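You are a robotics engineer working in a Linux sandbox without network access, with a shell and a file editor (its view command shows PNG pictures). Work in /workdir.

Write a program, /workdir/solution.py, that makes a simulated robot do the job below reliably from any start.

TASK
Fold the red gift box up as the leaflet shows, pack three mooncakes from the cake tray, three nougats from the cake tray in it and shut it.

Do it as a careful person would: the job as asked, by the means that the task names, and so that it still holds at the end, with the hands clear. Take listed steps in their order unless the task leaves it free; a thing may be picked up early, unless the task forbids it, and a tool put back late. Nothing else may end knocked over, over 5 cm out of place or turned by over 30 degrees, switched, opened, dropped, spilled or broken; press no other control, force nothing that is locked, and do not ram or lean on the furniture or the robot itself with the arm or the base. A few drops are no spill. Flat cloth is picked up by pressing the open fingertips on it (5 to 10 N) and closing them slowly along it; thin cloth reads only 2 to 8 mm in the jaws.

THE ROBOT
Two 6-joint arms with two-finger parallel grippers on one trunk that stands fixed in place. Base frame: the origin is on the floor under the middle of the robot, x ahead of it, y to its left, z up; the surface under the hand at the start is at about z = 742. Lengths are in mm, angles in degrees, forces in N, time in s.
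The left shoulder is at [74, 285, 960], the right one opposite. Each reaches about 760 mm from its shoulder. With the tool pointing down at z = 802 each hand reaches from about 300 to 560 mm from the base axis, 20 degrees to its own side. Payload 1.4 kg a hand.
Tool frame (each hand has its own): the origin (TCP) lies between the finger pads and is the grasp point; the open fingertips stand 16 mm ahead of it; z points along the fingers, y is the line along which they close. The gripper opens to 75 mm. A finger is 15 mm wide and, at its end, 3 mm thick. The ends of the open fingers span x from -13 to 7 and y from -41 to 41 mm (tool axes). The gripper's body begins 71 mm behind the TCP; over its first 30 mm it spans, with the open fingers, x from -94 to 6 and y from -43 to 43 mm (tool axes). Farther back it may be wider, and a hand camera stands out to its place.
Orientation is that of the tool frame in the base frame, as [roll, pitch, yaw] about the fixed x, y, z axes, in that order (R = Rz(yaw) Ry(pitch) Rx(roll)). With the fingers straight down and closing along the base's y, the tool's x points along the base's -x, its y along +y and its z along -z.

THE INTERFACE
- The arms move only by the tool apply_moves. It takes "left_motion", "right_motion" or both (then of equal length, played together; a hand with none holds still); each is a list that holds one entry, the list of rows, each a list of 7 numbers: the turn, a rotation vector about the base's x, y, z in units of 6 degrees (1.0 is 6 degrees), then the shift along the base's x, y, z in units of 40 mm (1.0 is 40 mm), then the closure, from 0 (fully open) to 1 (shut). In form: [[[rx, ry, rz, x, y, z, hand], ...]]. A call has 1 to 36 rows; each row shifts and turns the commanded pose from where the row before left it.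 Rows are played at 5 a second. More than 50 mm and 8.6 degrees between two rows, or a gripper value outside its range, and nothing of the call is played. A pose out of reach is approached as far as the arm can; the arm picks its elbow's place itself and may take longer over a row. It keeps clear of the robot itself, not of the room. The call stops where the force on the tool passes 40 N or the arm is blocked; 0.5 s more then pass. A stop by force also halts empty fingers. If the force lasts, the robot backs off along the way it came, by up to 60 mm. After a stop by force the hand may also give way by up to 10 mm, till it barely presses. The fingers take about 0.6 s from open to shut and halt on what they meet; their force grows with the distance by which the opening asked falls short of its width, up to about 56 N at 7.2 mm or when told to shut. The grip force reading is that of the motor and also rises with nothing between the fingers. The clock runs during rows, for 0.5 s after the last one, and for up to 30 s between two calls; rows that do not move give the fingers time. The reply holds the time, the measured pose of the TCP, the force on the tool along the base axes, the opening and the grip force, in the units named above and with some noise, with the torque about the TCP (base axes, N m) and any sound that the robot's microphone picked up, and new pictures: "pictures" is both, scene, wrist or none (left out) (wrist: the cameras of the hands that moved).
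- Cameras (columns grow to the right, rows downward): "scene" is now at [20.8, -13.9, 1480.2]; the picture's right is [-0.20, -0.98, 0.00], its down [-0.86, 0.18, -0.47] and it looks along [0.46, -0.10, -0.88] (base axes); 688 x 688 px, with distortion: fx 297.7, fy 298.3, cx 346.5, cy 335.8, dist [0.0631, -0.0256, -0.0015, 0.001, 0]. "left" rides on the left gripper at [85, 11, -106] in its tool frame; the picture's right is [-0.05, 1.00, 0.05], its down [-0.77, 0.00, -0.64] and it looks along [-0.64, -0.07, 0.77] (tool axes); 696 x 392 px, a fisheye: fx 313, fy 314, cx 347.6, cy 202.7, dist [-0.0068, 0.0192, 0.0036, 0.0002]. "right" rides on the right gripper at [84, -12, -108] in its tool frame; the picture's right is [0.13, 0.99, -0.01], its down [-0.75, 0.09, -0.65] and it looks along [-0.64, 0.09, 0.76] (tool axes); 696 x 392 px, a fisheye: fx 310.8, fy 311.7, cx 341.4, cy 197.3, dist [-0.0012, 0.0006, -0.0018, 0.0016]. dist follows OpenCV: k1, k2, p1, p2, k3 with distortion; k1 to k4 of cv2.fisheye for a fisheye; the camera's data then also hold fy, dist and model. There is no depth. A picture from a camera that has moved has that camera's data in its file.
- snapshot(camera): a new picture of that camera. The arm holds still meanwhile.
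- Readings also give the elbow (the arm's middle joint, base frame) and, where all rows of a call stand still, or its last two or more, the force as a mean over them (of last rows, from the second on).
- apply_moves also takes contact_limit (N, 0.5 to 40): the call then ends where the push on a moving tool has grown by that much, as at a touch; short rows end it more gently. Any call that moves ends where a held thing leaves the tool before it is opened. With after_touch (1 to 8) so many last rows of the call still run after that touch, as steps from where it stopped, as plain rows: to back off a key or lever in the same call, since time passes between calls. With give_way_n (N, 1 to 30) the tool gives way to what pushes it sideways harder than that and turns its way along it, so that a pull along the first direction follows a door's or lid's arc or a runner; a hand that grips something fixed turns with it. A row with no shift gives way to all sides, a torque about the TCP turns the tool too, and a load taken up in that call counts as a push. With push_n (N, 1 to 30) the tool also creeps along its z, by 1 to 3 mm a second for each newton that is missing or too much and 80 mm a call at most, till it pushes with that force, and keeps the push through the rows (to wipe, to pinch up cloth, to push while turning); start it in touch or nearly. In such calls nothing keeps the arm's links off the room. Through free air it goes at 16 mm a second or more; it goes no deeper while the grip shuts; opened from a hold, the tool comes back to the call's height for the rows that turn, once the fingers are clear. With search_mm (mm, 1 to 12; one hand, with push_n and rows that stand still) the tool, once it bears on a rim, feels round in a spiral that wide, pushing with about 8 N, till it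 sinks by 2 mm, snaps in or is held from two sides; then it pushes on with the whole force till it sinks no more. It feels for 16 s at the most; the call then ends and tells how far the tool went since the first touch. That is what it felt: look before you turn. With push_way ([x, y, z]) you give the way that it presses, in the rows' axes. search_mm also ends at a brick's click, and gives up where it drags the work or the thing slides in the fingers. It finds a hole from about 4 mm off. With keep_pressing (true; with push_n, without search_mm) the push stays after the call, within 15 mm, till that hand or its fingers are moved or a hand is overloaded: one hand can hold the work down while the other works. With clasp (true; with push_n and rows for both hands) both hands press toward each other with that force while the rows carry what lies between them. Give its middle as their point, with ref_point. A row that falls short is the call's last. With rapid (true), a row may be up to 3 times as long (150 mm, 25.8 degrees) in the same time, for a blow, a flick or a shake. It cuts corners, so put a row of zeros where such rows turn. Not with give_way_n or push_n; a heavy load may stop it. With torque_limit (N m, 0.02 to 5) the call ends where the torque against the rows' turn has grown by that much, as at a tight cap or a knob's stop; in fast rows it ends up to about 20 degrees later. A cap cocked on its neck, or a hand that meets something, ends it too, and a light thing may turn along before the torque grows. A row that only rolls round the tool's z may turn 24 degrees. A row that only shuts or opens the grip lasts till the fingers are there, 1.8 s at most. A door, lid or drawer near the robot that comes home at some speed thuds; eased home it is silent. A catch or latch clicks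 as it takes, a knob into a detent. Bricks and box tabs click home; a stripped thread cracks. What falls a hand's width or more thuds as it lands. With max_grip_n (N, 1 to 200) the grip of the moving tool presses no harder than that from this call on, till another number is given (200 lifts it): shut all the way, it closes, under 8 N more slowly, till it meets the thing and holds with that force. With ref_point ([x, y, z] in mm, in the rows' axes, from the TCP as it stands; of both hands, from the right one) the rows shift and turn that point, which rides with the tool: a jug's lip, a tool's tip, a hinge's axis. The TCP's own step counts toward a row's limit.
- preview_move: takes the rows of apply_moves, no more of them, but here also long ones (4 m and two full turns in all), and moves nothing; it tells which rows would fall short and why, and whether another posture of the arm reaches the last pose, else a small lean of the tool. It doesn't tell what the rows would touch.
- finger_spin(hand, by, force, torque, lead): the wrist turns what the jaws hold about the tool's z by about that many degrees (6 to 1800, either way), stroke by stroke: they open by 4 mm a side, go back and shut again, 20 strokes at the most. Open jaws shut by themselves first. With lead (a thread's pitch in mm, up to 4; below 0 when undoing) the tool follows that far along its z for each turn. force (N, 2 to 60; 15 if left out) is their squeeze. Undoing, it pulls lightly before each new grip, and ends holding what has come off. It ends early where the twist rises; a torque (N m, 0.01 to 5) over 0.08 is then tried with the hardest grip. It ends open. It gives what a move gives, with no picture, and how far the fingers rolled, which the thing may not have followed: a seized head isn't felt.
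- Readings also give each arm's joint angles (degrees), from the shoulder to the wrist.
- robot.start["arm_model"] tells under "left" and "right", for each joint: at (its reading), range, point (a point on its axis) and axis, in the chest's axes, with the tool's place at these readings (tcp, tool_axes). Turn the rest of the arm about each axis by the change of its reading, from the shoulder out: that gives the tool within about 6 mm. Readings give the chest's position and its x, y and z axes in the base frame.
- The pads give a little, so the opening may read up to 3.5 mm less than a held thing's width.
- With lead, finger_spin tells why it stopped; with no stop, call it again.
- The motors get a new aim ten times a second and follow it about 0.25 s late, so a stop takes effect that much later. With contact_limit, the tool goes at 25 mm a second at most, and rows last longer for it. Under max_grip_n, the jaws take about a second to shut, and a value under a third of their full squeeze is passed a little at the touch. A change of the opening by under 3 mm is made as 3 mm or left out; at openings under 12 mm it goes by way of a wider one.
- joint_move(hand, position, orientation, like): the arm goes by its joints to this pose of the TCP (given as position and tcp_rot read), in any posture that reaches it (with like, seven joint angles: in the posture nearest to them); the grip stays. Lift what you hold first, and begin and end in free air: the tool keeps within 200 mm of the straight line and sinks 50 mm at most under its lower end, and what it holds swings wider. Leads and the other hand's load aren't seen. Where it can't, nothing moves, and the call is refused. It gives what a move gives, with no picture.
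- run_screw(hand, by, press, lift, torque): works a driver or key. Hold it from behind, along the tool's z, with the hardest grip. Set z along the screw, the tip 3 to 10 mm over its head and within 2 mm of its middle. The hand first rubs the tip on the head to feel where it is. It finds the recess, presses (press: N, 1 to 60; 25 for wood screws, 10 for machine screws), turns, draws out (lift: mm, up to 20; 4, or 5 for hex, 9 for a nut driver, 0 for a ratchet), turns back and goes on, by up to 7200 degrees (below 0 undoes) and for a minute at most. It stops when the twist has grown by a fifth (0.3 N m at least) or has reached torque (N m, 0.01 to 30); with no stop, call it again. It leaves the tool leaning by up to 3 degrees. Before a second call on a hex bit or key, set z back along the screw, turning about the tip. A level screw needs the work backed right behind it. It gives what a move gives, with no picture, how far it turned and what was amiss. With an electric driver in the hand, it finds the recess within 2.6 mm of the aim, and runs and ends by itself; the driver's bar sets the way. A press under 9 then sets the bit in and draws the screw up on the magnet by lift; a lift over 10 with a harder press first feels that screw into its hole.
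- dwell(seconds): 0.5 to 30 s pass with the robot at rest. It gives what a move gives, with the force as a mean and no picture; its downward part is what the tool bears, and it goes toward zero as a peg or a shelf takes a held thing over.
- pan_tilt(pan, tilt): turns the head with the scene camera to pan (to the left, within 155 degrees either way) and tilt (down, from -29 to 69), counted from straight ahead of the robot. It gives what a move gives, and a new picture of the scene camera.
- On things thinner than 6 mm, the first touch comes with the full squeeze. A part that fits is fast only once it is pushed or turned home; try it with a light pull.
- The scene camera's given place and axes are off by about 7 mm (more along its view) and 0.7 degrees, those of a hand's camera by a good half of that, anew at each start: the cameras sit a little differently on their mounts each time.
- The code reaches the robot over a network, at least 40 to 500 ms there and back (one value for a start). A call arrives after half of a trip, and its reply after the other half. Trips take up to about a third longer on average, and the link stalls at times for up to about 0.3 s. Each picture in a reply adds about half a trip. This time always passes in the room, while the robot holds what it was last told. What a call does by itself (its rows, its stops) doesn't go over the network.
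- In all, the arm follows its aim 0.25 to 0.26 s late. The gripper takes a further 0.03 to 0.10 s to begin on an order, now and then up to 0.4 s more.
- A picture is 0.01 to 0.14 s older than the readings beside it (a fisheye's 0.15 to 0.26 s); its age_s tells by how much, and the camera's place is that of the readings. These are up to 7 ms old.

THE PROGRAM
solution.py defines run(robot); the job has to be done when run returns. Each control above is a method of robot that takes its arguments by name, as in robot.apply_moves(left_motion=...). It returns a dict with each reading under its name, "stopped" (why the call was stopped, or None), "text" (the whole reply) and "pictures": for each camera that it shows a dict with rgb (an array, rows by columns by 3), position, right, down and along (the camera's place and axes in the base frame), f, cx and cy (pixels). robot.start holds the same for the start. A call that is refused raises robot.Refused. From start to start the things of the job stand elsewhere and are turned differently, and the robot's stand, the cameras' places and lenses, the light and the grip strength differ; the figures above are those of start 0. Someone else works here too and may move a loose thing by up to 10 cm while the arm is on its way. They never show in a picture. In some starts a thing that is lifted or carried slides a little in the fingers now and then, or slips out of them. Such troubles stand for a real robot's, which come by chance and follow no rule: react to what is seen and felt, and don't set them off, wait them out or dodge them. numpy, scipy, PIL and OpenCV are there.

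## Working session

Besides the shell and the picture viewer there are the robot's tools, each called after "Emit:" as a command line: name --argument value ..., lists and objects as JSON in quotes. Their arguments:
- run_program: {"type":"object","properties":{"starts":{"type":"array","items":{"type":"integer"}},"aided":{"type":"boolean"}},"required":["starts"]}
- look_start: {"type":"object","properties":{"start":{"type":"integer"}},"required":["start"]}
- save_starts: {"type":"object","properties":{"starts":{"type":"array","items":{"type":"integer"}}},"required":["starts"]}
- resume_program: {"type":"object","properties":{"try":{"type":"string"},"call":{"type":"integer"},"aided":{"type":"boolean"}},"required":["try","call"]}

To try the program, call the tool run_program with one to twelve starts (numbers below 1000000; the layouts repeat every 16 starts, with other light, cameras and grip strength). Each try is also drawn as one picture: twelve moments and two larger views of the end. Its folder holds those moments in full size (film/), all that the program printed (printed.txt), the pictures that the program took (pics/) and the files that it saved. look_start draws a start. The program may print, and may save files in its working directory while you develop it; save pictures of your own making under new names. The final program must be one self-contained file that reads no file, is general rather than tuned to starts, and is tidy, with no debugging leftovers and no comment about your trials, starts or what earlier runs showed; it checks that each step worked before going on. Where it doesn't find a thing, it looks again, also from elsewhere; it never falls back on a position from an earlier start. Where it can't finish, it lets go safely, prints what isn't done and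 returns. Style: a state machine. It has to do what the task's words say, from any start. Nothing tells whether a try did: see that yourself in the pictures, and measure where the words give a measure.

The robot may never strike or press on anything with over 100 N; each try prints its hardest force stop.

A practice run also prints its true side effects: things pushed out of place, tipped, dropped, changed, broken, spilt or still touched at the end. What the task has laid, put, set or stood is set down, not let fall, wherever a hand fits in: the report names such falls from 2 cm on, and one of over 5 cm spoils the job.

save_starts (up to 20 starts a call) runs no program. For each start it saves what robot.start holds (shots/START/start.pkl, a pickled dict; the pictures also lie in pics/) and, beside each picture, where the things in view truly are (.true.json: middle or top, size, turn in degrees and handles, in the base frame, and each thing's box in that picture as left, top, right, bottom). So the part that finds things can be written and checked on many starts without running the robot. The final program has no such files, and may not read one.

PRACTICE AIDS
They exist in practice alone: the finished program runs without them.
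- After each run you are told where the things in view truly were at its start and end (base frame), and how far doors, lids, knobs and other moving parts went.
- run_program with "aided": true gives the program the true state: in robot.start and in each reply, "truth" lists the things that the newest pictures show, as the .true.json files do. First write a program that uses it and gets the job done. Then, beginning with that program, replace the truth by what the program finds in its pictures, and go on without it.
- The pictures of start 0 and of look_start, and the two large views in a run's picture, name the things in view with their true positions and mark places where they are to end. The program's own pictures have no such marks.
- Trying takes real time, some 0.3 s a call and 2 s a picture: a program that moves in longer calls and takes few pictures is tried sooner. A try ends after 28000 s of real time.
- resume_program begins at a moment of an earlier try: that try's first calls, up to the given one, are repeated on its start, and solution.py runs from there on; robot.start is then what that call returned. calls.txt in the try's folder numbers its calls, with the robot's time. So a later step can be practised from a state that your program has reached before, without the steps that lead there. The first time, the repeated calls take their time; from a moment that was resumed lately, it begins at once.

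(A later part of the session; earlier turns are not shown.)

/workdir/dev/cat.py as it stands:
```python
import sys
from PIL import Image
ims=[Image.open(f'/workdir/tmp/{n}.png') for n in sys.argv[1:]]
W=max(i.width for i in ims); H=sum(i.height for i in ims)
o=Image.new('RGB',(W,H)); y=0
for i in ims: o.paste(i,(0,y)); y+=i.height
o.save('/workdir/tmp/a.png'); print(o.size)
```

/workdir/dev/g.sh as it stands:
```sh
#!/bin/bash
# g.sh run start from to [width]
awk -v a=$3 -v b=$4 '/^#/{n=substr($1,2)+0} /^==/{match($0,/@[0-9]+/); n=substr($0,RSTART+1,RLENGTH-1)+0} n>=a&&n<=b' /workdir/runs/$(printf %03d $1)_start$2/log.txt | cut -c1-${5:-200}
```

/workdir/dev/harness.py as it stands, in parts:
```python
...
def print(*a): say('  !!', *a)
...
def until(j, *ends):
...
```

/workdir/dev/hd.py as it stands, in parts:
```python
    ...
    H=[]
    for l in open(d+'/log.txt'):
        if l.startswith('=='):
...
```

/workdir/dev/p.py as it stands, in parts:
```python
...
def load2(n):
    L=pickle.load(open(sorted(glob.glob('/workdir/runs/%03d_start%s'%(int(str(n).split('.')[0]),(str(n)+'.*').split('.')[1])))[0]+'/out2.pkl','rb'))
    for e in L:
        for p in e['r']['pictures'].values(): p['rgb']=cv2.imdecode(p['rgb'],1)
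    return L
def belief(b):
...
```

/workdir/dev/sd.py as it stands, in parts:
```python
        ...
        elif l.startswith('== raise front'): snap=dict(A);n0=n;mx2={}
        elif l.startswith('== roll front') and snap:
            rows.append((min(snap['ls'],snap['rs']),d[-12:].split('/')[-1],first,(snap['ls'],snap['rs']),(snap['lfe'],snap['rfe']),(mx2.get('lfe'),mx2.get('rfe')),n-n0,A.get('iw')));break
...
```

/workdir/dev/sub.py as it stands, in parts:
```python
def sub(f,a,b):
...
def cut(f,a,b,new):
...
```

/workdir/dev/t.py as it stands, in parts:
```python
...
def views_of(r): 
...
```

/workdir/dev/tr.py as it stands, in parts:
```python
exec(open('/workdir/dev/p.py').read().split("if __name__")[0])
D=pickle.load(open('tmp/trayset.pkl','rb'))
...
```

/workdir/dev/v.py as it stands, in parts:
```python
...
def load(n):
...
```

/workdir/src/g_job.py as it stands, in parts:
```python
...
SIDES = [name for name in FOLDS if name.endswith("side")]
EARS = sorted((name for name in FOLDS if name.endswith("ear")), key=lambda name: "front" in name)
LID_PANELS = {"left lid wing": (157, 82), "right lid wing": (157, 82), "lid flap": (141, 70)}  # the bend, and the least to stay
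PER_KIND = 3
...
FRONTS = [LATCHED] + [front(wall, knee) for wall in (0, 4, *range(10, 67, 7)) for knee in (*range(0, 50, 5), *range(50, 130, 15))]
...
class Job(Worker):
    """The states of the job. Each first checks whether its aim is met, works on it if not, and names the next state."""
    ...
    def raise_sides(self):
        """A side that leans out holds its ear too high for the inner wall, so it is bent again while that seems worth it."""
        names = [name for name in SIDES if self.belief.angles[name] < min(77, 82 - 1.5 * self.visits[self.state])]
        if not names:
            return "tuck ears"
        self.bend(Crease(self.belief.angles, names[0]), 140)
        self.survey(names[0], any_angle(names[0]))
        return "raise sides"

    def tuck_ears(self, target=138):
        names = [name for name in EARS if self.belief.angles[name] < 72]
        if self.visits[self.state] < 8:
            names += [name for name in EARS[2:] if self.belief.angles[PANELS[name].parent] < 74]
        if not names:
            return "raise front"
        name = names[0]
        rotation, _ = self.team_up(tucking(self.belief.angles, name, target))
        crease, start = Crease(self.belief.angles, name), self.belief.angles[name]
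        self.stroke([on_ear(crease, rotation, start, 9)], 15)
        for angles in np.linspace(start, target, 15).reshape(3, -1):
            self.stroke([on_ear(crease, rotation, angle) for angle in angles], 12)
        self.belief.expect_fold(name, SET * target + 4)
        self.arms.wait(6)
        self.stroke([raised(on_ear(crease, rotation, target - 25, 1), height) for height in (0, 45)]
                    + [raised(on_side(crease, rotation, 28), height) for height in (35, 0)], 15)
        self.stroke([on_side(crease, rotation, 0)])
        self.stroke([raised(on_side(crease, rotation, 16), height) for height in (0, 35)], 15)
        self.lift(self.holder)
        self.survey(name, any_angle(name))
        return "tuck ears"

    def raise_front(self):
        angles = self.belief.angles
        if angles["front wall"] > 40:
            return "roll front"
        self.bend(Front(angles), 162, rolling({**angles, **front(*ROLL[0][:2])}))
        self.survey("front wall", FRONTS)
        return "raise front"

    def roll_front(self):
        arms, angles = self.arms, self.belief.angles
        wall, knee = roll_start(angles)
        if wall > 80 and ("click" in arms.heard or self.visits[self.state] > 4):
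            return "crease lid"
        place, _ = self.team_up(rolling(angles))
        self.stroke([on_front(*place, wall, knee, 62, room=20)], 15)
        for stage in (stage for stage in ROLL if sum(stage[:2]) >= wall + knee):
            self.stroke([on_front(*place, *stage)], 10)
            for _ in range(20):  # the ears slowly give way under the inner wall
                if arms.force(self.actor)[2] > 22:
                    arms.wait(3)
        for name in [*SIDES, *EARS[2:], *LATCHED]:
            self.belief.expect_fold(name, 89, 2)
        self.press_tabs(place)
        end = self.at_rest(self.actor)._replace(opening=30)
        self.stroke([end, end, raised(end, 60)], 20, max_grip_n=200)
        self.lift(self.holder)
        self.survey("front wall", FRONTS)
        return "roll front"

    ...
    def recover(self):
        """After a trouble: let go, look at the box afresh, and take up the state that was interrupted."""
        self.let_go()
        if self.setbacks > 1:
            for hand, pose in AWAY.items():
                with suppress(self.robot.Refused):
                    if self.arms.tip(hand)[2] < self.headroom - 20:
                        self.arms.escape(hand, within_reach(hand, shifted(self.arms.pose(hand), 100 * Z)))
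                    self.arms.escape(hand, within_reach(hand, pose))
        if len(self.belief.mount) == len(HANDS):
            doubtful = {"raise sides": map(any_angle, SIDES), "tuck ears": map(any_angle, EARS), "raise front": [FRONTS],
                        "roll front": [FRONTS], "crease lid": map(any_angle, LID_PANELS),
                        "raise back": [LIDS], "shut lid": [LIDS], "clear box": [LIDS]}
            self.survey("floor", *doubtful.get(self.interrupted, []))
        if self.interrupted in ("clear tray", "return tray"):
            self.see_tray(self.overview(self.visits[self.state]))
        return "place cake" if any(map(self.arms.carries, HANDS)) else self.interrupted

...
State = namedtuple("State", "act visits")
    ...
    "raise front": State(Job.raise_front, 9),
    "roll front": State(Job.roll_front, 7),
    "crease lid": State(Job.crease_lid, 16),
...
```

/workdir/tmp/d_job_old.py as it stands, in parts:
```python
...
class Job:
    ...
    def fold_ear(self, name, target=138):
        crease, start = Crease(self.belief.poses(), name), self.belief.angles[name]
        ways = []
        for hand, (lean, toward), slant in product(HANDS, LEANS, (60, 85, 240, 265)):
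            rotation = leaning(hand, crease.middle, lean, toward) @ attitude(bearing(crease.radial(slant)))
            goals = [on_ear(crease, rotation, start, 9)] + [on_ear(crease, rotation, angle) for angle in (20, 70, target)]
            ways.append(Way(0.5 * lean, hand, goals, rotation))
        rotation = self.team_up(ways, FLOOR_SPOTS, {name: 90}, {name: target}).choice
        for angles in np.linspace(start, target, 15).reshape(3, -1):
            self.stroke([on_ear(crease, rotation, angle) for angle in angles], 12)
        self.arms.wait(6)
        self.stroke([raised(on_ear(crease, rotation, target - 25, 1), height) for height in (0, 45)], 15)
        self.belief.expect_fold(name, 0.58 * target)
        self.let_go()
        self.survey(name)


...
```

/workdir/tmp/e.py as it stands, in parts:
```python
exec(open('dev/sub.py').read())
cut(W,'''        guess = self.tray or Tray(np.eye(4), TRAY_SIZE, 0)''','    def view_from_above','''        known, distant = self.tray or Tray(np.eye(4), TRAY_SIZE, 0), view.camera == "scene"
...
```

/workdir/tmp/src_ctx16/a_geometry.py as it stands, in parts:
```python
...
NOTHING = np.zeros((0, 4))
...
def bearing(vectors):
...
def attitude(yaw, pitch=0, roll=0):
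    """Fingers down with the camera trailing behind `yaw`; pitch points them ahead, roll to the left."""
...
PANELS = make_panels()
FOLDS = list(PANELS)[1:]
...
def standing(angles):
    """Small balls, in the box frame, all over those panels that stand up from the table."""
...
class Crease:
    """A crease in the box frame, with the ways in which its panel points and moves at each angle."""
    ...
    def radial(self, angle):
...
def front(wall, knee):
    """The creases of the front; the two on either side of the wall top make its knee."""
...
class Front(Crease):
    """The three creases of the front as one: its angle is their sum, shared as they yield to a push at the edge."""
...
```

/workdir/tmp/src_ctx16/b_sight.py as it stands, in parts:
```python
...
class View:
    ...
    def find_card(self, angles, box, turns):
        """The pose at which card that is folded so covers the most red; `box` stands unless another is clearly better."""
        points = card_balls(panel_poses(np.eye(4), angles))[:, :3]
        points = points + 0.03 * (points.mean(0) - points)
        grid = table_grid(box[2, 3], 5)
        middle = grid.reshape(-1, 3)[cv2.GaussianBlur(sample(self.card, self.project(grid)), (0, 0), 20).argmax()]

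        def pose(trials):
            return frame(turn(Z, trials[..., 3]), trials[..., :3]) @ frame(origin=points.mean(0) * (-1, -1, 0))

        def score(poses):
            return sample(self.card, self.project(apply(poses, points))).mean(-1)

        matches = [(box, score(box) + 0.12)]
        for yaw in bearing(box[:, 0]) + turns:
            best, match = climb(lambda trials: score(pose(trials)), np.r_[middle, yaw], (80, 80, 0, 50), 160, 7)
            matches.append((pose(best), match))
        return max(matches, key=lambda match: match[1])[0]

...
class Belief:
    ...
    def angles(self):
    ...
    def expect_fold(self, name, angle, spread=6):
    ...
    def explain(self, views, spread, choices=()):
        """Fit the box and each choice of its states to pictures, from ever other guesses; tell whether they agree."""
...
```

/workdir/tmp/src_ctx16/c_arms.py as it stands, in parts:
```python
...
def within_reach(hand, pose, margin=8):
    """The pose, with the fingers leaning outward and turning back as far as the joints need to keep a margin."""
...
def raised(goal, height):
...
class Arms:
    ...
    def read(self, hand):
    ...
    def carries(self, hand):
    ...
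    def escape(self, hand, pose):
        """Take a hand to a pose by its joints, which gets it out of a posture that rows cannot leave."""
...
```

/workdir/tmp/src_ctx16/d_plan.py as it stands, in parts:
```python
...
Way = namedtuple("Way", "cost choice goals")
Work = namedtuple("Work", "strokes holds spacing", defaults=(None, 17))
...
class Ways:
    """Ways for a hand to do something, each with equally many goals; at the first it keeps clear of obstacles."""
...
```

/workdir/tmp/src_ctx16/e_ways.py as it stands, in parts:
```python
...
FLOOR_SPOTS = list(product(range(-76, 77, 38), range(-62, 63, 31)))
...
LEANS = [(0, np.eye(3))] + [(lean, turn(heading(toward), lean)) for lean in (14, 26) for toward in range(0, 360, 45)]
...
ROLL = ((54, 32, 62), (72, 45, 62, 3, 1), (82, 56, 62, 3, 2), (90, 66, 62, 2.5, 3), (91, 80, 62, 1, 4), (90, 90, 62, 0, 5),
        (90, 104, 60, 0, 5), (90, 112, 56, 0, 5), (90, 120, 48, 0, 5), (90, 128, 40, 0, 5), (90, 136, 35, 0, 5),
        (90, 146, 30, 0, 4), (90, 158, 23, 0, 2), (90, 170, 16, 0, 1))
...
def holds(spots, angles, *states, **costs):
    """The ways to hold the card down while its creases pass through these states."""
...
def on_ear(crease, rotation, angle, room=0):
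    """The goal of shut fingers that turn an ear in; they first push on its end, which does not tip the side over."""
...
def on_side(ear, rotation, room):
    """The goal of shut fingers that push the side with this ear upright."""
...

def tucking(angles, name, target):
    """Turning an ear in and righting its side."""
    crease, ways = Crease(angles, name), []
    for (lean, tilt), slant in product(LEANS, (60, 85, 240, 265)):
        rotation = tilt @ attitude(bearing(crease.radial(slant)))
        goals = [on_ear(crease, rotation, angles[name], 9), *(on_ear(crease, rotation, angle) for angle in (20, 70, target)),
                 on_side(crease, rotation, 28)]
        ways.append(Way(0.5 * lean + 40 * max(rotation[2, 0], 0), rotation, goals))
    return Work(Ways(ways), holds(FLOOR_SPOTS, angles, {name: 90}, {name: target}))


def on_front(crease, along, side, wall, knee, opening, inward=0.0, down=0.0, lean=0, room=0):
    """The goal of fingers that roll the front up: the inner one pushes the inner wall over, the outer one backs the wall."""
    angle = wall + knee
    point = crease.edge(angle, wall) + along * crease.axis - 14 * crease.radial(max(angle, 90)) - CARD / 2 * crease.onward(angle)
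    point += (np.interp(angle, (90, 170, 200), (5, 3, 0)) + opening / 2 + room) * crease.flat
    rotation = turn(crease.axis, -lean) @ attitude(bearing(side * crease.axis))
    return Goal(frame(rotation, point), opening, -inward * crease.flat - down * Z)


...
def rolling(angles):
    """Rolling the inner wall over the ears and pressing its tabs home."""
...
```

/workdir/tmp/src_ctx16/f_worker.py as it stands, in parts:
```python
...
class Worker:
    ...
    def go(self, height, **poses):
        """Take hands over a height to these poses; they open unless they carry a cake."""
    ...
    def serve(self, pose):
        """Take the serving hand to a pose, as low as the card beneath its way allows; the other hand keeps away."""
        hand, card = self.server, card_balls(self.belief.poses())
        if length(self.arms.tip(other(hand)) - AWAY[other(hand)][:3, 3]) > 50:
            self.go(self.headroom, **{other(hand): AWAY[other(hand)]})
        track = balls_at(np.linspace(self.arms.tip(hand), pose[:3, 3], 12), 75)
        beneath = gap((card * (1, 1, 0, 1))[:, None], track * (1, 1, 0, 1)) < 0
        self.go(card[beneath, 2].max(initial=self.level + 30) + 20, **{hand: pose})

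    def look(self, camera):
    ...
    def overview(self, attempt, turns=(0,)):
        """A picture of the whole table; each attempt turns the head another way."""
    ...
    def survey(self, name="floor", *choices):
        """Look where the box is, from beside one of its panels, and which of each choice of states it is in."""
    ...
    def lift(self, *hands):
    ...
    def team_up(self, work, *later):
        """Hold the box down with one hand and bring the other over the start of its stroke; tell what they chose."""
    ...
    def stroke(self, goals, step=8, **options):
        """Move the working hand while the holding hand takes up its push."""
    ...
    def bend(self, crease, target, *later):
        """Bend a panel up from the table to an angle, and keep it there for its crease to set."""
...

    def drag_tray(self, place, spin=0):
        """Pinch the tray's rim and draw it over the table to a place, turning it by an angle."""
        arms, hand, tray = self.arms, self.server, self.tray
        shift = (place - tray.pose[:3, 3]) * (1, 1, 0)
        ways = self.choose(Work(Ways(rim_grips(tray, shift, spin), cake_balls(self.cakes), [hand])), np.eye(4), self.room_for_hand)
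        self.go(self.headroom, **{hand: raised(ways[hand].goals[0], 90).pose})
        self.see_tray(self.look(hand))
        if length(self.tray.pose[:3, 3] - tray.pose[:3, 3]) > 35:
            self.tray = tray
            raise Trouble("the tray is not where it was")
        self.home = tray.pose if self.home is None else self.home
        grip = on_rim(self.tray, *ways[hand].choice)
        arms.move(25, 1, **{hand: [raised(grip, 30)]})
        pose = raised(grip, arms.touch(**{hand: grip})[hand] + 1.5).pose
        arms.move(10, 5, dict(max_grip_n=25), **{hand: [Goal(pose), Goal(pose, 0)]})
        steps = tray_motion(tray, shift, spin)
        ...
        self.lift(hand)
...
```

```bash
cd /workdir && cat > tmp/q.py <<'EOF'
import sys; part=int(sys.argv[1]); sys.argv=sys.argv[:1]
exec(open('/workdir/dev/p.py').read())
import re
tags=['104.127','102.91','103.81','104.113','102.81','101.50','103.95','104.95','104.111','104.110','104.46','104.120','104.125','104.116','104.32','104.112','103.88','103.104'][part::2]
for tag in tags:
    d=glob.glob('runs/%s_start%s'%tuple(tag.split('.')))[0]
    txt=open(d+'/log.txt').read(); n=int(re.findall(r'== raise front @(\d+)',txt[:txt.index('== roll front')])[-1])
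    L=[e for e in pickle.load(open(d+'/out2.pkl','rb')) if n-2<=e['n']<=n]
    for e in L:
        for p in e['r']['pictures'].values(): p['rgb']=cv2.imdecode(p['rgb'],1)
    V=[views_of(e['r'])[0] for e in L]; T=L[-1]['T']; out=[]
    for mode in range(3):
        B=belief(L[0]['B']); ch=[FRONTS]
        if mode==1:
            for s in SIDES: B.expect_fold(s,B.angles[s]-2,6)
        if mode==2: ch+=list(map(any_angle,SIDES))
        ok=B.explain(V,5,ch); out.append([round(B.angles[s]-T[s]['now']) for s in SIDES])
    print(tag,[round(T[s]['now']) for s in SIDES],*out,flush=True)
EOF
python tmp/q.py 0 & python tmp/q.py 1; wait
```

```text
102.91 [75, 77] [2, 0] [1, -1] [1, -1]
104.127 [67, 81] [7, -8] [0, -8] [0, -7]
104.113 [77, 75] [0, -1] [0, -4] [0, -3]
103.81 [74, 75] [0, 0] [0, -2] [0, -1]
102.81 [72, 76] [0, -1] [0, -2] [0, -2]
101.50 [64, 79] [0, 1] [0, 0] [0, 1]
104.95 [78, 80] [0, -1] [0, -1] [0, -1]
103.95 [70, 80] [0, -4] [1, -6] [1, -6]
104.111 [81, 80] [0, 0] [0, 0] [0, 0]
104.110 [81, 80] [2, -1] [2, -1] [2, -1]
104.46 [82, 81] [2, -1] [2, -1] [2, -1]
104.120 [78, 80] [0, -3] [0, -3] [1, -3]
104.125 [78, 79] [0, 1] [1, 0] [1, 1]
104.116 [79, 81] [0, -1] [0, -2] [0, -1]
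104.32 [78, 80] [1, -2] [1, -2] [1, -1]
104.112 [79, 80] [1, -1] [1, -2] [1, -1]
103.88 [75, 78] [0, 1] [1, 0] [1, 1]
103.104 [75, 78] [0, 1] [0, 0] [0, 1]
```

```bash
cd /workdir && cat > tmp/ed.py <<'EOF'
exec(open('dev/sub.py').read())
sub(J,'''        if self.visits[self.state] < 8:
            names += [name for name in EARS[2:] if self.belief.angles[PANELS[name].parent] < 74]
''','')
sub(J,'''        """A side that leans out holds its ear too high for the inner wall, so it is bent again while that seems worth it."""
''','''        """A side is bent again if it springs back far; with each attempt a little more of that is put up with."""
''')
sub(J,'''    def tuck_ears(self, target=138):
''','''    def tuck_ears(self):
''')
sub(J,'''        name = names[0]
        rotation, _ =''','''        name, target = names[0], 142 if names[0] in FRONT_EARS else 138
        rotation, _ =''')
sub(J,'''        self.stroke([raised(on_ear(crease, rotation, target - 25, 1), height) for height in (0, 45)]
                    + [raised(on_side(crease, rotation, 28), height) for height in (35, 0)], 15)
        self.stroke([on_side(crease, rotation, 0)])
        self.stroke([raised(on_side(crease, rotation, 16), height) for height in (0, 35)], 15)
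        self.lift(self.holder)
        self.survey(name''','''        self.stroke([raised(on_ear(crease, rotation, target - 25, 1), height) for height in (0, 45)], 15)
        self.right_side(crease, rotation)
        self.survey(name''')
sub(J,'''        if angles["front wall"] > 40:
            return "roll front"
        self.bend(Front(angles), 162, rolling({**angles, **front(*ROLL[0][:2])}))
        self.survey("front wall", FRONTS)
        return "raise front"
''','''        if angles["front wall"] > 40:
            return "right sides"
        self.bend(Front(angles), 162, rolling({**angles, **front(*ROLL[0][:2])}))
        for name in SIDES:  # the rising wall may have pushed them out
            self.belief.expect_fold(name, angles[name] - 1)
        self.survey("front wall", FRONTS)
        return "raise front"

    def right_sides(self):
        """A side that leans out holds its ear too high for the inner wall to pass over it."""
        angles = self.belief.angles
        angle, name = min((angles[PANELS[name].parent], name) for name in FRONT_EARS)
        if angle > 73.5 or self.visits[self.state] > 3:
            return "roll front"
        rotation, _ = self.team_up(righting(angles, name), rolling(angles))
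        self.right_side(Crease(self.belief.angles, name), rotation)
        self.belief.expect_fold(PANELS[name].parent, 78)
        self.survey(name)
        return "right sides"
''')
sub(J,'''EARS = sorted((name for name in FOLDS if name.endswith("ear")), key=lambda name: "front" in name)
''','''FRONT_EARS = [name for name in FOLDS if name.endswith("front ear")]
EARS = [name for name in FOLDS if name.endswith("back ear")] + FRONT_EARS
''')
sub(J,'*EARS[2:]','*FRONT_EARS')
sub(J,'''    "roll front": State(''','''    "right sides": State(Job.right_sides, 4),
    "roll front": State(''')
sub(J,'''                    self.arms.escape(hand, within_reach(hand, pose))
''','''                    self.arms.escape(hand, within_reach(hand, pose))
            self.overview(self.setbacks + 1)
''')
sub(J,'''                        "roll front": [FRONTS], "crease lid"''','''                        "right sides": [FRONTS], "roll front": [FRONTS], "crease lid"''')
sub(W,'''    def drag_tray(self''','''    def right_side(self, ear, rotation):
        """Push the side with this ear upright, and take both hands off the card."""
        self.stroke([raised(on_side(ear, rotation, 28), height) for height in (35, 0)], 15)
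        self.stroke([on_side(ear, rotation, 0)])
        self.stroke([raised(on_side(ear, rotation, 16), height) for height in (0, 35)], 15)
        self.lift(self.holder)

    def drag_tray(self''')
sub(W,'''        self.go(card[beneath, 2].max(initial=self.level + 30) + 20, **{hand: pose})
''','''        clearance = 38 if self.arms.carries(hand) else 20  # a cake may swing down between the fingers
        self.go(card[beneath, 2].max(initial=self.level + 30) + clearance, **{hand: pose})
''')
cut(E_,'def tucking(angles','def on_front(','''def pegging(ear, goals):
    """The ways to hold shut fingers by an ear; `goals` tells where they go with each rotation."""
    stances = [(lean, tilt @ attitude(bearing(ear.radial(slant)))) for lean, tilt in LEANS for slant in (60, 85, 240, 265)]
    return Ways(Way(0.5 * lean + 40 * max(rotation[2, 0], 0), rotation, goals(rotation)) for lean, rotation in stances)


def tucking(angles, name, target):
    """Turning an ear in and righting its side."""
    def goals(rotation):
        return [on_ear(ear, rotation, angles[name], 9), *(on_ear(ear, rotation, angle) for angle in (20, 70, target)),
                on_side(ear, rotation, 28)]

    ear = Crease(angles, name)
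    return Work(pegging(ear, goals), holds(FLOOR_SPOTS, angles, {name: 90}, {name: target}))


def righting(angles, name):
    """Pushing the side with this ear upright while the front stands beside it."""
    ear = Crease(angles, name)
    return Work(pegging(ear, lambda rotation: [on_side(ear, rotation, room) for room in (28, 0)]), holds(FLOOR_SPOTS, angles))


''')
sub(S,'(80, 80, 0, 50), 160, 7)','(170, 170, 0, 50), 240, 9)')
EOF
python tmp/ed.py; cat dev/sub.py; cat src/d_plan.py; grep -n -A3 "^def on_front" src/e_ways.py
```

```text
def sub(f,a,b):
    f='/workdir/'+f; s=open(f).read(); assert s.count(a)==1,(f,a,s.count(a)); open(f,'w').write(s.replace(a,b))
def cut(f,a,b,new):
    s=open('/workdir/'+f).read(); i=s.index(a); k=s.index(b,i); open('/workdir/'+f,'w').write(s[:i]+new+s[k:])
W='src/f_worker.py'; J='src/g_job.py'; T='src/bb_things.py'; E_='src/e_ways.py'; C='src/c_arms.py'; G='src/a_geometry.py'; S='src/b_sight.py'; P='src/d_plan.py'

# ---------------------------------------------------------------- choosing how to work

Way = namedtuple("Way", "cost choice goals")
Work = namedtuple("Work", "strokes holds spacing", defaults=(None, 17))
Plan = namedtuple("Plan", "cost ways")
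Room = namedtuple("Room", "table obstacles tried")


def shortage(room, least, ample):
    """The cost of having less than ample room."""
    return np.where(room < least, np.inf, np.maximum(ample - room, 0))


class Ways:
    """Ways for a hand to do something, each with equally many goals; at the first it keeps clear of obstacles."""

    def __init__(self, ways, obstacles=NOTHING, hands=tuple(HANDS)):
        self.ways, self.hands = list(ways), hands
        self.poses, self.openings, self.forces = (np.array([[goal[part] for goal in way.goals] for way in self.ways])
                                                  for part in range(3))
        room = gap(hand_balls(self.poses[:, 0], self.openings[:, 0]), obstacles)
        self.costs = [way.cost for way in self.ways] + shortage(room, 2, 15)

    def rate(self, hand, origin, room, bound):
        """The cost, the number and the swept balls of each way that costs an arm less than a bound, cheapest first."""
        numbers = np.flatnonzero(self.costs < bound)
        numbers = numbers[Posture(hand, origin @ self.poses[numbers]).margin.min(1) > 5]
        if not len(numbers):
            return []
        posture, openings, forces = Posture(hand, origin @ self.poses[numbers]), self.openings[numbers], self.forces[numbers]
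        led = Posture(hand, posture.led(forces @ origin[:3, :3].T))  # the robot also judges the pose that is asked of it
        balls = np.concatenate([posture.balls(openings), led.balls(openings)[:, :, 8:]], 2)
        near = room.obstacles[length(room.obstacles[:, :2] - balls[:, :, 0, :2].mean((0, 1))) < 330]
        inside = inset(room.table, balls[:, :, :2, :3]).min(2)
        footing = np.where((abs(inside + 35) < 15) & (openings > 0), 25, shortage(inside, 28, 45))  # not on the table's rim
        likeness = sum(np.exp(-np.linalg.norm((posture.pose[:, 0] - pose) * (2, 2, 2, 0.02), axis=(1, 2))) for pose in room.tried)
        costs = (self.costs[numbers] + 25 * likeness + 1.5 * shortage(np.minimum(posture.margin, led.margin).min(1), 5, 18)
                 + 0.02 * (length(forces) * shortage(posture.angles[..., 2], 0, 60)).max(1)  # a stretched arm misreads forces
                 + np.where(self.poses[numbers, :, 2, 3] < 6, footing, 0).max(1)
                 + shortage(np.minimum(deck_gap(balls) - 16, gap(balls[:, :, :20], near)).min(1), 2, 15))
        return [(costs[index], numbers[index], balls[index, :, 8:].reshape(-1, 4))
                for index in np.argsort(costs) if costs[index] < bound]


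def plan(work, origin, room, bound=999):
    """The cheapest stroke of one hand and, where the work needs it, the way for the other hand to hold against it."""
    best = Plan(bound, {})
    for hand in work.strokes.hands:
        strokes = work.strokes.rate(hand, origin, room, best.cost)[:20]
        if strokes and not work.holds:
            best = Plan(strokes[0][0], {hand: work.strokes.ways[strokes[0][1]]})
        holds = strokes and work.holds and work.holds.rate(other(hand), origin, room, best.cost - strokes[0][0])
        if not holds:
            continue
        costs, numbers, balls = map(np.array, zip(*holds))
        for cost, number, swept in strokes:
            push = work.strokes.ways[number].goals[1]
            swept = np.r_[swept, swept[:23] + (0, 0, 65, 0), swept[10:23] - (0, 0, 40, 0)]  # while one hand or both hover
            twist = abs(np.cross(push.pose[:3, 3] - work.holds.poses[numbers, 0, :3, 3], push.force)[:, 2])
            totals = cost + costs + 0.08 * shortage(-twist, -600, 0)
            rough = totals + shortage(gap(balls[:, 7:10], swept) - work.spacing, 0, 25)  # by the camera and the wrist alone
            batch = np.argsort(rough)[:min((rough < best.cost).sum(), 80)]
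            sums = totals[batch] + shortage(gap(balls[batch], swept) - work.spacing, 0, 25)
            if sums.min(initial=np.inf) < best.cost:
                hold = work.holds.ways[numbers[batch[sums.argmin()]]]
                best = Plan(sums.min(), {hand: work.strokes.ways[number], other(hand): hold})
    return best

152:def on_front(crease, along, side, wall, knee, opening, inward=0.0, down=0.0, lean=0, room=0):
153-    """The goal of fingers that roll the front up: the inner one pushes the inner wall over, the outer one backs the wall."""
154-    angle = wall + knee
155-    point = crease.edge(angle, wall) + along * crease.axis - 14 * crease.radial(max(angle, 90)) - CARD / 2 * crease.onward(angle)
```

```bash
cd /workdir && cat > tmp/ed.py <<'EOF'
exec(open('dev/sub.py').read())
sub(E_,'def pegging(ear, goals):','def pegging(ear, goals, obstacles=NOTHING):')
sub(E_,'''    return Ways(Way(0.5 * lean + 40 * max(rotation[2, 0], 0), rotation, goals(rotation)) for lean, rotation in stances)
''','''    return Ways((Way(0.5 * lean + 40 * max(rotation[2, 0], 0), rotation, goals(rotation)) for lean, rotation in stances), obstacles)
''')
sub(E_,'''    ear = Crease(angles, name)
    return Work(pegging(ear, lambda rotation: [on_side(ear, rotation, room) for room in (28, 0)]), holds(FLOOR_SPOTS, angles))
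''','''    ear, card = Crease(angles, name), standing(angles)
    strokes = pegging(ear, lambda rotation: [on_side(ear, rotation, room) for room in (10, 28, 0)], card[card[:, 2] > 75])
    return Work(strokes, holds(FLOOR_SPOTS, angles))
''')
EOF
python tmp/ed.py; ls dev/e*.py | tail -3; cat dev/b.py; cat > dev/e7.py <<'EOF'
def main(j):
    for name in SIDES: j.belief.expect_fold(name, 79)
    j.survey("front wall", FRONTS); j.state = "right sides"
    until(j, "crease lid")
EOF
python dev/b.py full && (python dev/fake.py 17 | tail -3 & python dev/fake.py 31 | tail -3; wait); python dev/b.py e7 104.127 287
```

```text
dev/e6.py
dev/e7.py
dev/e9.py
# b.py exp [run call] : sources + harness + experiment -> solution.py ;  b.py final : sources only
import sys,glob,base64,zlib
s=''.join(open(f).read() for f in sorted(glob.glob('/workdir/src/*.py')))
if sys.argv[1]!='final':
    st=''
    if len(sys.argv)>2:
        r,_,k=sys.argv[2].partition('.'); d=sorted(glob.glob(f'/workdir/runs/{int(r):03d}_'+('start'+k if k else '*')))[0]; st=base64.b64encode(zlib.compress(open(f'{d}/cp{sys.argv[3]}.pkl','rb').read())).decode()
    s+=open('/workdir/dev/harness.py').read()+f'STATE={st!r}\n'+open(f'/workdir/dev/{sys.argv[1]}.py').read()
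compile(s,'s','exec'); open('/workdir/solution.py','w').write(s)
31 cpu 94 |fb|ft slide (460,30,-35)|rs|rs|te slide (440,150,-35)|te|te|te slide (480,30,-35)|rf|rf slide (420,-60,-35)|cl slide (480,0,15)|cl|cl slide (420,0,-15)|rb|fc......|sl|cl END done|e
17 cpu 96 |fb|ft|ct|rs slide (360,30,19)|rs slide (420,0,19)|te|te|te|te|rf slide (380,-60,19)|rf slide (380,-60,-15)|cl slide (420,60,15)|cl|cl slide (400,30,-15)|rb|fc......|sl|cb|cb|rt|rt|cl END done|e
```

Emit:
resume_program --try "104_start127" --call 287 --aided true

```text
start 127: the program ran to its end; ended at 861 s after 87 calls; force stops 0; side effects: none; picture: runs/105_start127/film.png
truly, at the start (base frame, mm): red gift box middle [513.0, 56.0, 734.0], turned -35.0 degrees; mooncake middle [395.0, -256.0, 746.0], turned 137.0 degrees; red gift box inside top [514.0, 57.0, 736.0], turned -35.0 degrees; mooncake middle [506.0, -275.0, 746.0], turned 38.0 degrees; mooncake middle [473.0, -356.0, 746.0], turned 100.0 degrees; nougat middle [399.0, -432.0, 746.0], turned -78.0 degrees; nougat middle [406.0, -334.0, 746.0], turned 14.0 degrees; nougat middle [483.0, -443.0, 746.0], turned -22.0 degrees; red gift box left front ear middle [344.0, 36.0, 734.0], turned to -0.0 degrees (shut 90.0, open 0.0); cake tray middle [445.0, -346.0, 738.0], turned -4.0 degrees; red gift box inner wall middle [415.0, -86.0, 734.0], turned to -0.0 degrees (shut 90.0, open 0.0); red gift box wall top middle [432.0, -62.0, 734.0], turned to -0.0 degrees (shut 90.0, open 0.0); red gift box front wall middle [449.0, -37.0, 734.0], turned to -0.0 degrees (shut 90.0, open 0.0); red gift box left side middle [408.0, 129.0, 734.0], turned to 0.0 degrees (shut 90.0, open 0.0); red gift box left back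 ear middle [472.0, 221.0, 734.0], turned to 0.0 degrees (shut 90.0, open 0.0); red gift box right front ear middle [554.0, -110.0, 734.0], turned to 0.0 degrees (shut 90.0, open 0.0)
truly, at the end (base frame, mm): red gift box middle [437.0, 70.0, 734.0], turned -40.0 degrees; mooncake middle [395.0, -256.0, 746.0], turned 137.0 degrees; red gift box inside top [438.0, 72.0, 736.0], turned -40.0 degrees; mooncake middle [506.0, -275.0, 746.0], turned 38.0 degrees; mooncake middle [473.0, -356.0, 746.0], turned 100.0 degrees; nougat middle [399.0, -432.0, 746.0], turned -78.0 degrees; nougat middle [406.0, -334.0, 746.0], turned 14.0 degrees; nougat middle [483.0, -443.0, 746.0], turned -22.0 degrees; red gift box left side middle [358.0, 135.0, 761.0], turned to 89.0 degrees (shut 90.0, open 0.0); red gift box left back ear middle [436.0, 184.0, 761.0], turned to 82.6 degrees (shut 90.0, open 0.0); red gift box wall top middle [384.0, 6.0, 788.0], turned to 83.4 degrees (shut 90.0, open 0.0); red gift box inner wall middle [386.0, 9.0, 762.0], turned to 95.7 degrees (shut 90.0, open 0.0); red gift box front wall middle [382.0, 3.0, 761.0], turned to 89.5 degrees (shut 90.0, open 0.0); red gift box back wall middle [509.0, 158.0, 734.0], turned to 0.0 degrees (shut 90.0, open 0.0); red gift box right back ear middle [550.0, 92.0, 761.0], turned to 79.4 degrees (shut 90.0, open 0.0); red gift box left lid wing middle [489.0, 319.0, 734.0], turned to 0.0 degrees (shut 90.0, open 0.0)
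truly, parts that move: red gift box left front ear turns from 90 (shut) to 0 (open) degrees: -0 at the start, -2.2 to 134 on the way, 89.6 at the end; red gift box inner wall turns from 90 (shut) to 0 (open) degrees: -0 at the start, -0 to 120.3 on the way, 95.7 at the end; red gift box wall top turns from 90 (shut) to 0 (open) degrees: -0 at the start, -0.2 to 83.4 on the way, 83.4 at the end; red gift box front wall turns from 90 (shut) to 0 (open) degrees: -0 at the start, -0 to 99.4 on the way, 89.5 at the end; red gift box left side turns from 90 (shut) to 0 (open) degrees: 0 at the start, 0 to 135.5 on the way, 89 at the end; red gift box left back ear turns from 90 (shut) to 0 (open) degrees: 0 at the start, -2.2 to 141.3 on the way, 82.6 at the end; red gift box right front ear turns from 90 (shut) to 0 (open) degrees: 0 at the start, -3.5 to 154.8 on the way, 89.6 at the end; red gift box back wall turns from 90 (shut) to 0 (open) degrees: -0 at the start, -0 to 0.1 on the way, 0 at the end
```

```bash
cd /workdir && grep -v -E '^#[0-9]+ [lr]\[[^]]*\] F\([^)]*\) w[0-9]+$' runs/105_start127/log.txt | cut -c1-170 | head -42; cat > dev/e8.py <<'EOF'
def main(j):
    until(j, "clear box")
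EOF
python dev/b.py e8 104.111 714
```

```text
#288 l[-158.7 -27.2 157.8] F(1 -1 -0) w72 r[50.4 -269.2 159.2] F(-1 -2 -0) w73
   sv 0.99 (426,68,-40)e(-11,-4,4,-0) fw=59(56) wt=6(13) iw=5(1) ls=67 lfe=78 lbe=80(83) rs=73 rfe=91 rbe=79
#292 l[-120.5 -59.2 70.5] F(1 -1 2) w0 r[76.7 1.2 71.6] F(1 0 1) w0 rs=73 rbe=79
   gl 0.96
   ways l26 r(76,0)14
#300 l[-137.4 -59.8 33.3] F(-1 1 3) w0 r[71.9 -6.3 -3.4] F(-0 -1 17) w0
#301 l[-109.6 -58.8 36.4] F(-9 9 11) w0 r[70.5 -5.8 -3.4] F(1 1 16) w0 lfe=89 ls=92 fw=55
#302 l[-125.3 -58.7 67.4] F(-2 2 -1) w0 r[71.8 -6.3 -3.0] F(-1 -1 17) w0 lfe=81 ls=80
#304 l[-196.4 20.4 159.0] F(-2 0 -2) w75 r[13.0 -222.0 158.5] F(-0 1 -1) w75
   sv 0.99 (426,69,-40)e(-11,-3,4,-0) ls=80
== right sides @307 t=734 cpu=10
#308 l[-74.3 64.0 71.3] F(-1 -0 1) w0 r[117.6 -61.2 70.9] F(-6 -3 -0) w0
   gl 0.96
   ways r0 l(-76,62)0
#317 l[-76.5 61.1 -2.5] F(1 -1 17) w0 r[135.4 -62.4 35.1] F(-1 -1 2) w0
#318 l[-75.7 60.5 -2.2] F(-0 -1 18) w0 r[103.0 -65.3 35.4] F(10 4 -1) w0 rgb=(437,72,734,-41,0) rs=92
#319 l[-76.2 60.6 -2.3] F(-1 2 16) w0 r[122.0 -63.1 66.5] F(4 2 -1) w0 rs=81
#321 l[-95.6 -20.8 157.5] F(3 -1 0) w75 r[113.6 -262.2 158.7] F(2 1 0) w75
   sv 0.99 (426,69,-40)e(-11,-3,4,1) rs=80
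== right sides @324 t=766 cpu=13
#325 l[-39.6 62.5 69.3] F(-2 -0 1) w0 r[-54.5 -194.0 98.8] F(0 0 0) w62
   gl 0.96
   ways r(55,-1)0 l(-38,62)26
#333 l[-37.2 67.1 -3.1] F(-2 -0 18) w0 r[-55.7 -194.8 81.7] F(-1 -1 1) w62
#334 l[-37.2 67.1 -3.1] F(-4 -1 18) w0 r[-56.3 -164.5 84.4] F(-2 -4 -0) w62 iw=2 wt=14 ls=79 lfe=82 fw=61
#335 l[-36.5 65.2 -3.1] F(-3 1 16) w0 r[-54.0 -108.0 90.1] F(-6 -6 1) w62 rgb=(437,72,734,-40,0) wt=15 lfe=92 fw=91 ls=78
#336 l[-36.5 65.2 -3.1] F(-2 -0 17) w0 r[-53.9 -92.4 83.8] F(-7 -7 3) w62 iw=9 wt=27 lfe=105 fw=93
#337 l[-36.4 65.2 -3.1] F(4 -1 17) w0 r[-54.1 -81.5 74.4] F(-6 -6 4) w62 iw=12 wt=43 lfe=110 fw=94
#338 l[-36.6 65.9 -3.3] F(2 -1 19) w0 r[-54.0 -78.3 67.5] F(4 2 6) w62 wt=54 iw=13 lfe=112
#339 l[-36.5 65.8 -3.3] F(-5 0 18) w0 r[-54.3 -78.5 62.5] F(-1 -1 10) w62 wt=58 lfe=114 iw=15 ls=80
#340 l[-36.6 65.9 -3.3] F(-5 0 18) w0 r[-54.8 -76.4 58.1] F(-3 -6 18) w59 rgb=(437,72,734,-41,0) wt=56 lfe=115 iw=23 ls=81
#341 l[-36.5 66.0 -3.4] F(-2 0 19) w0 r[-55.1 -75.2 54.9] F(0 -4 22) w55 lfe=114 wt=51 iw=34 fw=93 ls=82
#342 l[-36.6 66.1 -3.4] F(-3 1 18) w0 r[-55.4 -72.0 52.4] F(-1 -7 26) w47 lfe=115 wt=50 iw=38
#343 wt=52 iw=40 fw=92 ls=84
#344 lfe=114 wt=54 iw=42 ls=86
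#345 l[-36.6 66.3 -3.4] F(-2 1 19) w0 r[-55.6 -70.1 47.6] F(-2 -5 27) w40 iw=43
#346 iw=47 fw=91 ls=88
#347 lfe=113 iw=50 ls=89
#348 l[-36.6 66.3 -3.3] F(-1 1 18) w0 r[-55.8 -70.3 41.9] F(0 -5 26) w36 lfe=112 wt=50 iw=59 ls=90
#349 lfe=109 wt=49 iw=64 ls=91
#350 lfe=107 iw=70 ls=92
#351 l[-36.7 66.2 -3.2] F(-2 0 19) w0 r[-55.3 -74.3 24.9] F(-4 -4 2) w28 lfe=91 iw=91 wt=57 fw=89 ls=86
```

Emit:
resume_program --try "104_start111" --call 714 --aided true

```text
start 111: the program ran to its end; ended at 1519 s after 67 calls; force stops 0; side effects: none; picture: runs/106_start111/film.png
truly, at the start (base frame, mm): red gift box middle [513.0, 56.0, 734.0], turned -35.0 degrees; mooncake middle [395.0, -256.0, 746.0], turned 137.0 degrees; red gift box inside top [514.0, 57.0, 736.0], turned -35.0 degrees; mooncake middle [506.0, -275.0, 746.0], turned 38.0 degrees; mooncake middle [473.0, -356.0, 746.0], turned 100.0 degrees; nougat middle [399.0, -432.0, 746.0], turned -78.0 degrees; nougat middle [406.0, -334.0, 746.0], turned 14.0 degrees; nougat middle [483.0, -443.0, 746.0], turned -22.0 degrees; red gift box left front ear middle [344.0, 36.0, 734.0], turned to -0.0 degrees (shut 90.0, open 0.0); cake tray middle [445.0, -346.0, 738.0], turned -4.0 degrees; red gift box inner wall middle [415.0, -86.0, 734.0], turned to -0.0 degrees (shut 90.0, open 0.0); red gift box wall top middle [432.0, -62.0, 734.0], turned to -0.0 degrees (shut 90.0, open 0.0); red gift box front wall middle [449.0, -37.0, 734.0], turned to -0.0 degrees (shut 90.0, open 0.0); red gift box left side middle [408.0, 129.0, 734.0], turned to 0.0 degrees (shut 90.0, open 0.0); red gift box right front ear middle [554.0, -110.0, 734.0], turned to 0.0 degrees (shut 90.0, open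 0.0); red gift box left back ear middle [472.0, 221.0, 734.0], turned to 0.0 degrees (shut 90.0, open 0.0)
truly, at the end (base frame, mm): red gift box wall top middle [381.0, 91.0, 788.0], turned to 81.5 degrees (shut 90.0, open 0.0); red gift box front wall middle [381.0, 88.0, 761.0], turned to 89.5 degrees (shut 90.0, open 0.0); red gift box inner wall middle [382.0, 95.0, 762.0], turned to 97.6 degrees (shut 90.0, open 0.0); red gift box back wall middle [403.0, 260.0, 761.0], turned to 90.0 degrees (shut 90.0, open 0.0); red gift box left lid wing middle [295.0, 189.0, 763.0], turned to 88.0 degrees (shut 90.0, open 0.0); red gift box left side middle [291.0, 187.0, 761.0], turned to 89.5 degrees (shut 90.0, open 0.0); red gift box lid middle [392.0, 179.0, 784.0], turned to 92.3 degrees (shut 90.0, open 0.0); red gift box right side middle [493.0, 161.0, 761.0], turned to 89.5 degrees (shut 90.0, open 0.0); cake tray middle [445.0, -346.0, 738.0], turned -4.0 degrees
truly, parts that move: red gift box left front ear turns from 90 (shut) to 0 (open) degrees: -0 at the start, -4.5 to 148.8 on the way, 89.6 at the end; red gift box inner wall turns from 90 (shut) to 0 (open) degrees: -0 at the start, -0.2 to 121.4 on the way, 97.6 at the end; red gift box wall top turns from 90 (shut) to 0 (open) degrees: -0 at the start, -0.1 to 82.5 on the way, 81.5 at the end; red gift box front wall turns from 90 (shut) to 0 (open) degrees: -0 at the start, -0 to 92.8 on the way, 89.5 at the end; red gift box left side turns from 90 (shut) to 0 (open) degrees: 0 at the start, 0 to 136.8 on the way, 89.5 at the end; red gift box right front ear turns from 90 (shut) to 0 (open) degrees: 0 at the start, -2.5 to 150.3 on the way, 89.9 at the end; red gift box left back ear turns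 from 90 (shut) to 0 (open) degrees: 0 at the start, -4.5 to 142.8 on the way, 89.6 at the end; red gift box back wall turns from 90 (shut) to 0 (open) degrees: -0 at the start, -0.1 to 90 on the way, 90 at the end
```

```bash
cd /workdir; grep -v -E '^#[0-9]+ [lr]\[[^]]*\] F\([^)]*\) w[0-9]+$' runs/106_start111/log.txt | cut -c1-150 | head -16; echo ---110; bash dev/g.sh 104 110 594 800 150 | grep -v -E '^#[0-9]+ [lr]\[[^]]*\] F\([^)]*\) w[0-9]+$'| head -40; echo ---113; bash dev/g.sh 104 113 216 221 220; python dev/p.py 106.111 718-750:r -s 0.5; cp tmp/a.png tmp/a1.png; python dev/p.py 104.110 606-790:r -s 0.5; python dev/cat.py a1 a
```

```text
#718 l[-114.9 141.3 157.4] F(-3 3 -0) w74 r[-63.8 -171.9 158.5] F(2 2 -1) w48 lbe=84 bw=23
   sv 0.97 (383,178,-8)e(-8,3,2,0) fw=89 wt=89(82) iw=90(98) bw=20(23) lf=80 ls=87 lfe=89 lbe=84 llw=84 rs=91 rfe=89 rbe=80 rlw=87
== recover @721 t=1412 cpu=2
#722 l[-310.3 403.6 264.3] F(-0 -3 -3) w74 ct=(445,-346,738,-4,0) llw=84 lf=81
   gl 0.99
   cake m (-2,-5,0) 50 0.50 e(-13,-7,-9)
   cake m (1,4,0) 50 0.64 e(-7,1,-1)
== place cake @728 t=1429 cpu=2
#729 r[-34.7 -457.0 150.0] F(-5 0 -1) w73 lid=-1
   cake m (-1,-2,0) 47 0.82 e(-12,-6,-0)
== take cake @740 t=1448 cpu=3
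   gl 0.98
   cake m (3,-5,0) 50 0.63 e(-7,-4,-11)
#743 r[-58.5 37.4 5.7] F(-3 -2 4) w48 rgb=(391,175,735,-8,3)
#744 r[-58.7 40.0 7.8] F(-2 -3 4) w56 rgb=(391,175,734,-8,0)
   cake m (2,1,0) 49 0.41 e(-2,1,-3)
---110
== take cake @594 t=1476 cpu=195
#595 r[94.7 250.7 127.7] F(-2 -0 -0) w34 !stopped in row 5 (right hand): the held thing left the tool; the commanded pose is now the measured one
  !! place cake: stopped in row 5 (right hand): the held thing left the tool; the commanded pose is now the measured one
== place cake @595 t=1478 cpu=195
#597 l[202.5 -644.0 283.9] F(0 -3 -3) w75 r[94.9 250.2 142.2] F(1 -1 -1) w22
#598 l[190.3 -641.8 298.8] F(-2 -3 -1) w75 r[82.6 250.7 157.7] F(-3 -0 -1) w22
#599 l[71.0 -169.3 157.5] F(-2 2 -0) w75 r[107.0 150.1 159.4] F(-2 -1 -0) w75
   sv 0.98 (407,4,-173)e(6,-1,-2,-0)
== recover @602 t=1489 cpu=196
#603 l[201.6 -643.9 270.7] F(-0 -2 -2) w75 r[347.6 586.5 270.2] F(0 0 -0) w75
   tray (403,-472,63)(196,285) 0.39 e(4,-6) m
== find cakes @605 t=1499 cpu=199
== take cake @607 t=1507 cpu=200
   cake m (-10,5,0) 49 0.57 e(-6,-0,-2)
== settle cake @641 t=1557 cpu=200
== take cake @643 t=1562 cpu=201
   cake m (-10,5,0) 49 0.57 e(-6,1,-3)
== settle cake @676 t=1609 cpu=201
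== take cake @678 t=1612 cpu=201
   cake m (-11,5,0) 48 0.55 e(-6,1,-3)
== settle cake @710 t=1658 cpu=201
== take cake @712 t=1662 cpu=202
   cake m (-9,5,0) 48 0.57 e(-5,1,-7)
== settle cake @736 t=1698 cpu=202
   cake m (-1,1,0) 49 0.79 e(3,-4,-2)
== take cake @747 t=1720 cpu=203
#748 r[113.8 343.8 127.4] F(1 0 0) w23 !stopped in row 5 (right hand): the held thing left the tool; the commanded pose is now the measured one
  !! place cake: stopped in row 5 (right hand): the held thing left the tool; the commanded pose is now the measured one
== place cake @748 t=1723 cpu=203
#750 l[201.0 -644.2 286.3] F(0 -2 -2) w75 r[114.3 342.8 140.9] F(2 -0 -2) w22
#751 l[188.8 -643.3 301.8] F(-1 -1 -0) w75 r[102.0 343.1 155.5] F(-4 -1 -1) w22
#752 l[72.4 -169.6 158.9] F(-2 1 -1) w75 r[109.3 147.8 158.7] F(-2 -1 -1) w75
   sv 0.97 (407,3,-173)e(6,-2,-2,-0)
== recover @755 t=1734 cpu=203
#756 l[203.9 -644.2 269.2] F(0 -3 -2) w75 r[347.3 584.8 268.8] F(0 2 -1) w75
   tray (404,-470,64)(196,285) 0.56 e(5,-4) m
== find cakes @758 t=1745 cpu=206
== take cake @760 t=1752 cpu=207
   cake m (-10,6,0) 49 0.58 e(-6,-0,-2)
== settle cake @784 t=1788 cpu=207
---113
#216 r[1.6 -166.4 0.2] F(-1 -1 1) w72
#217 r[1.6 -166.4 -0.5] F(-4 -1 4) w72
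#218 r[1.5 -166.6 -0.6] F(2 1 6) w72
#219 r[1.4 -166.2 -0.9] F(2 1 7) w72
#220 l[-0.9 62.4 4.8] F(0 1 4) w0 r[1.0 -140.4 51.0] F(1 1 1) w52 !stopped in row 18 (left hand): the force on the tool passed its limit at 40 N (the readings are from after the stop); the commanded pose is now the measu
  !! raise front: stopped in row 18 (left hand): the force on the tool passed its limit at 40 N (the readings are from after the stop); the commanded pose is now the measured one
== raise front @220 t=485 cpu=69
#221 l[4.3 56.1 7.5] F(2 -1 4) w22 r[0.9 -140.3 51.0] F(0 0 0) w52 rgb=(368,-26,745,14,0)
(1392, 1176)
```

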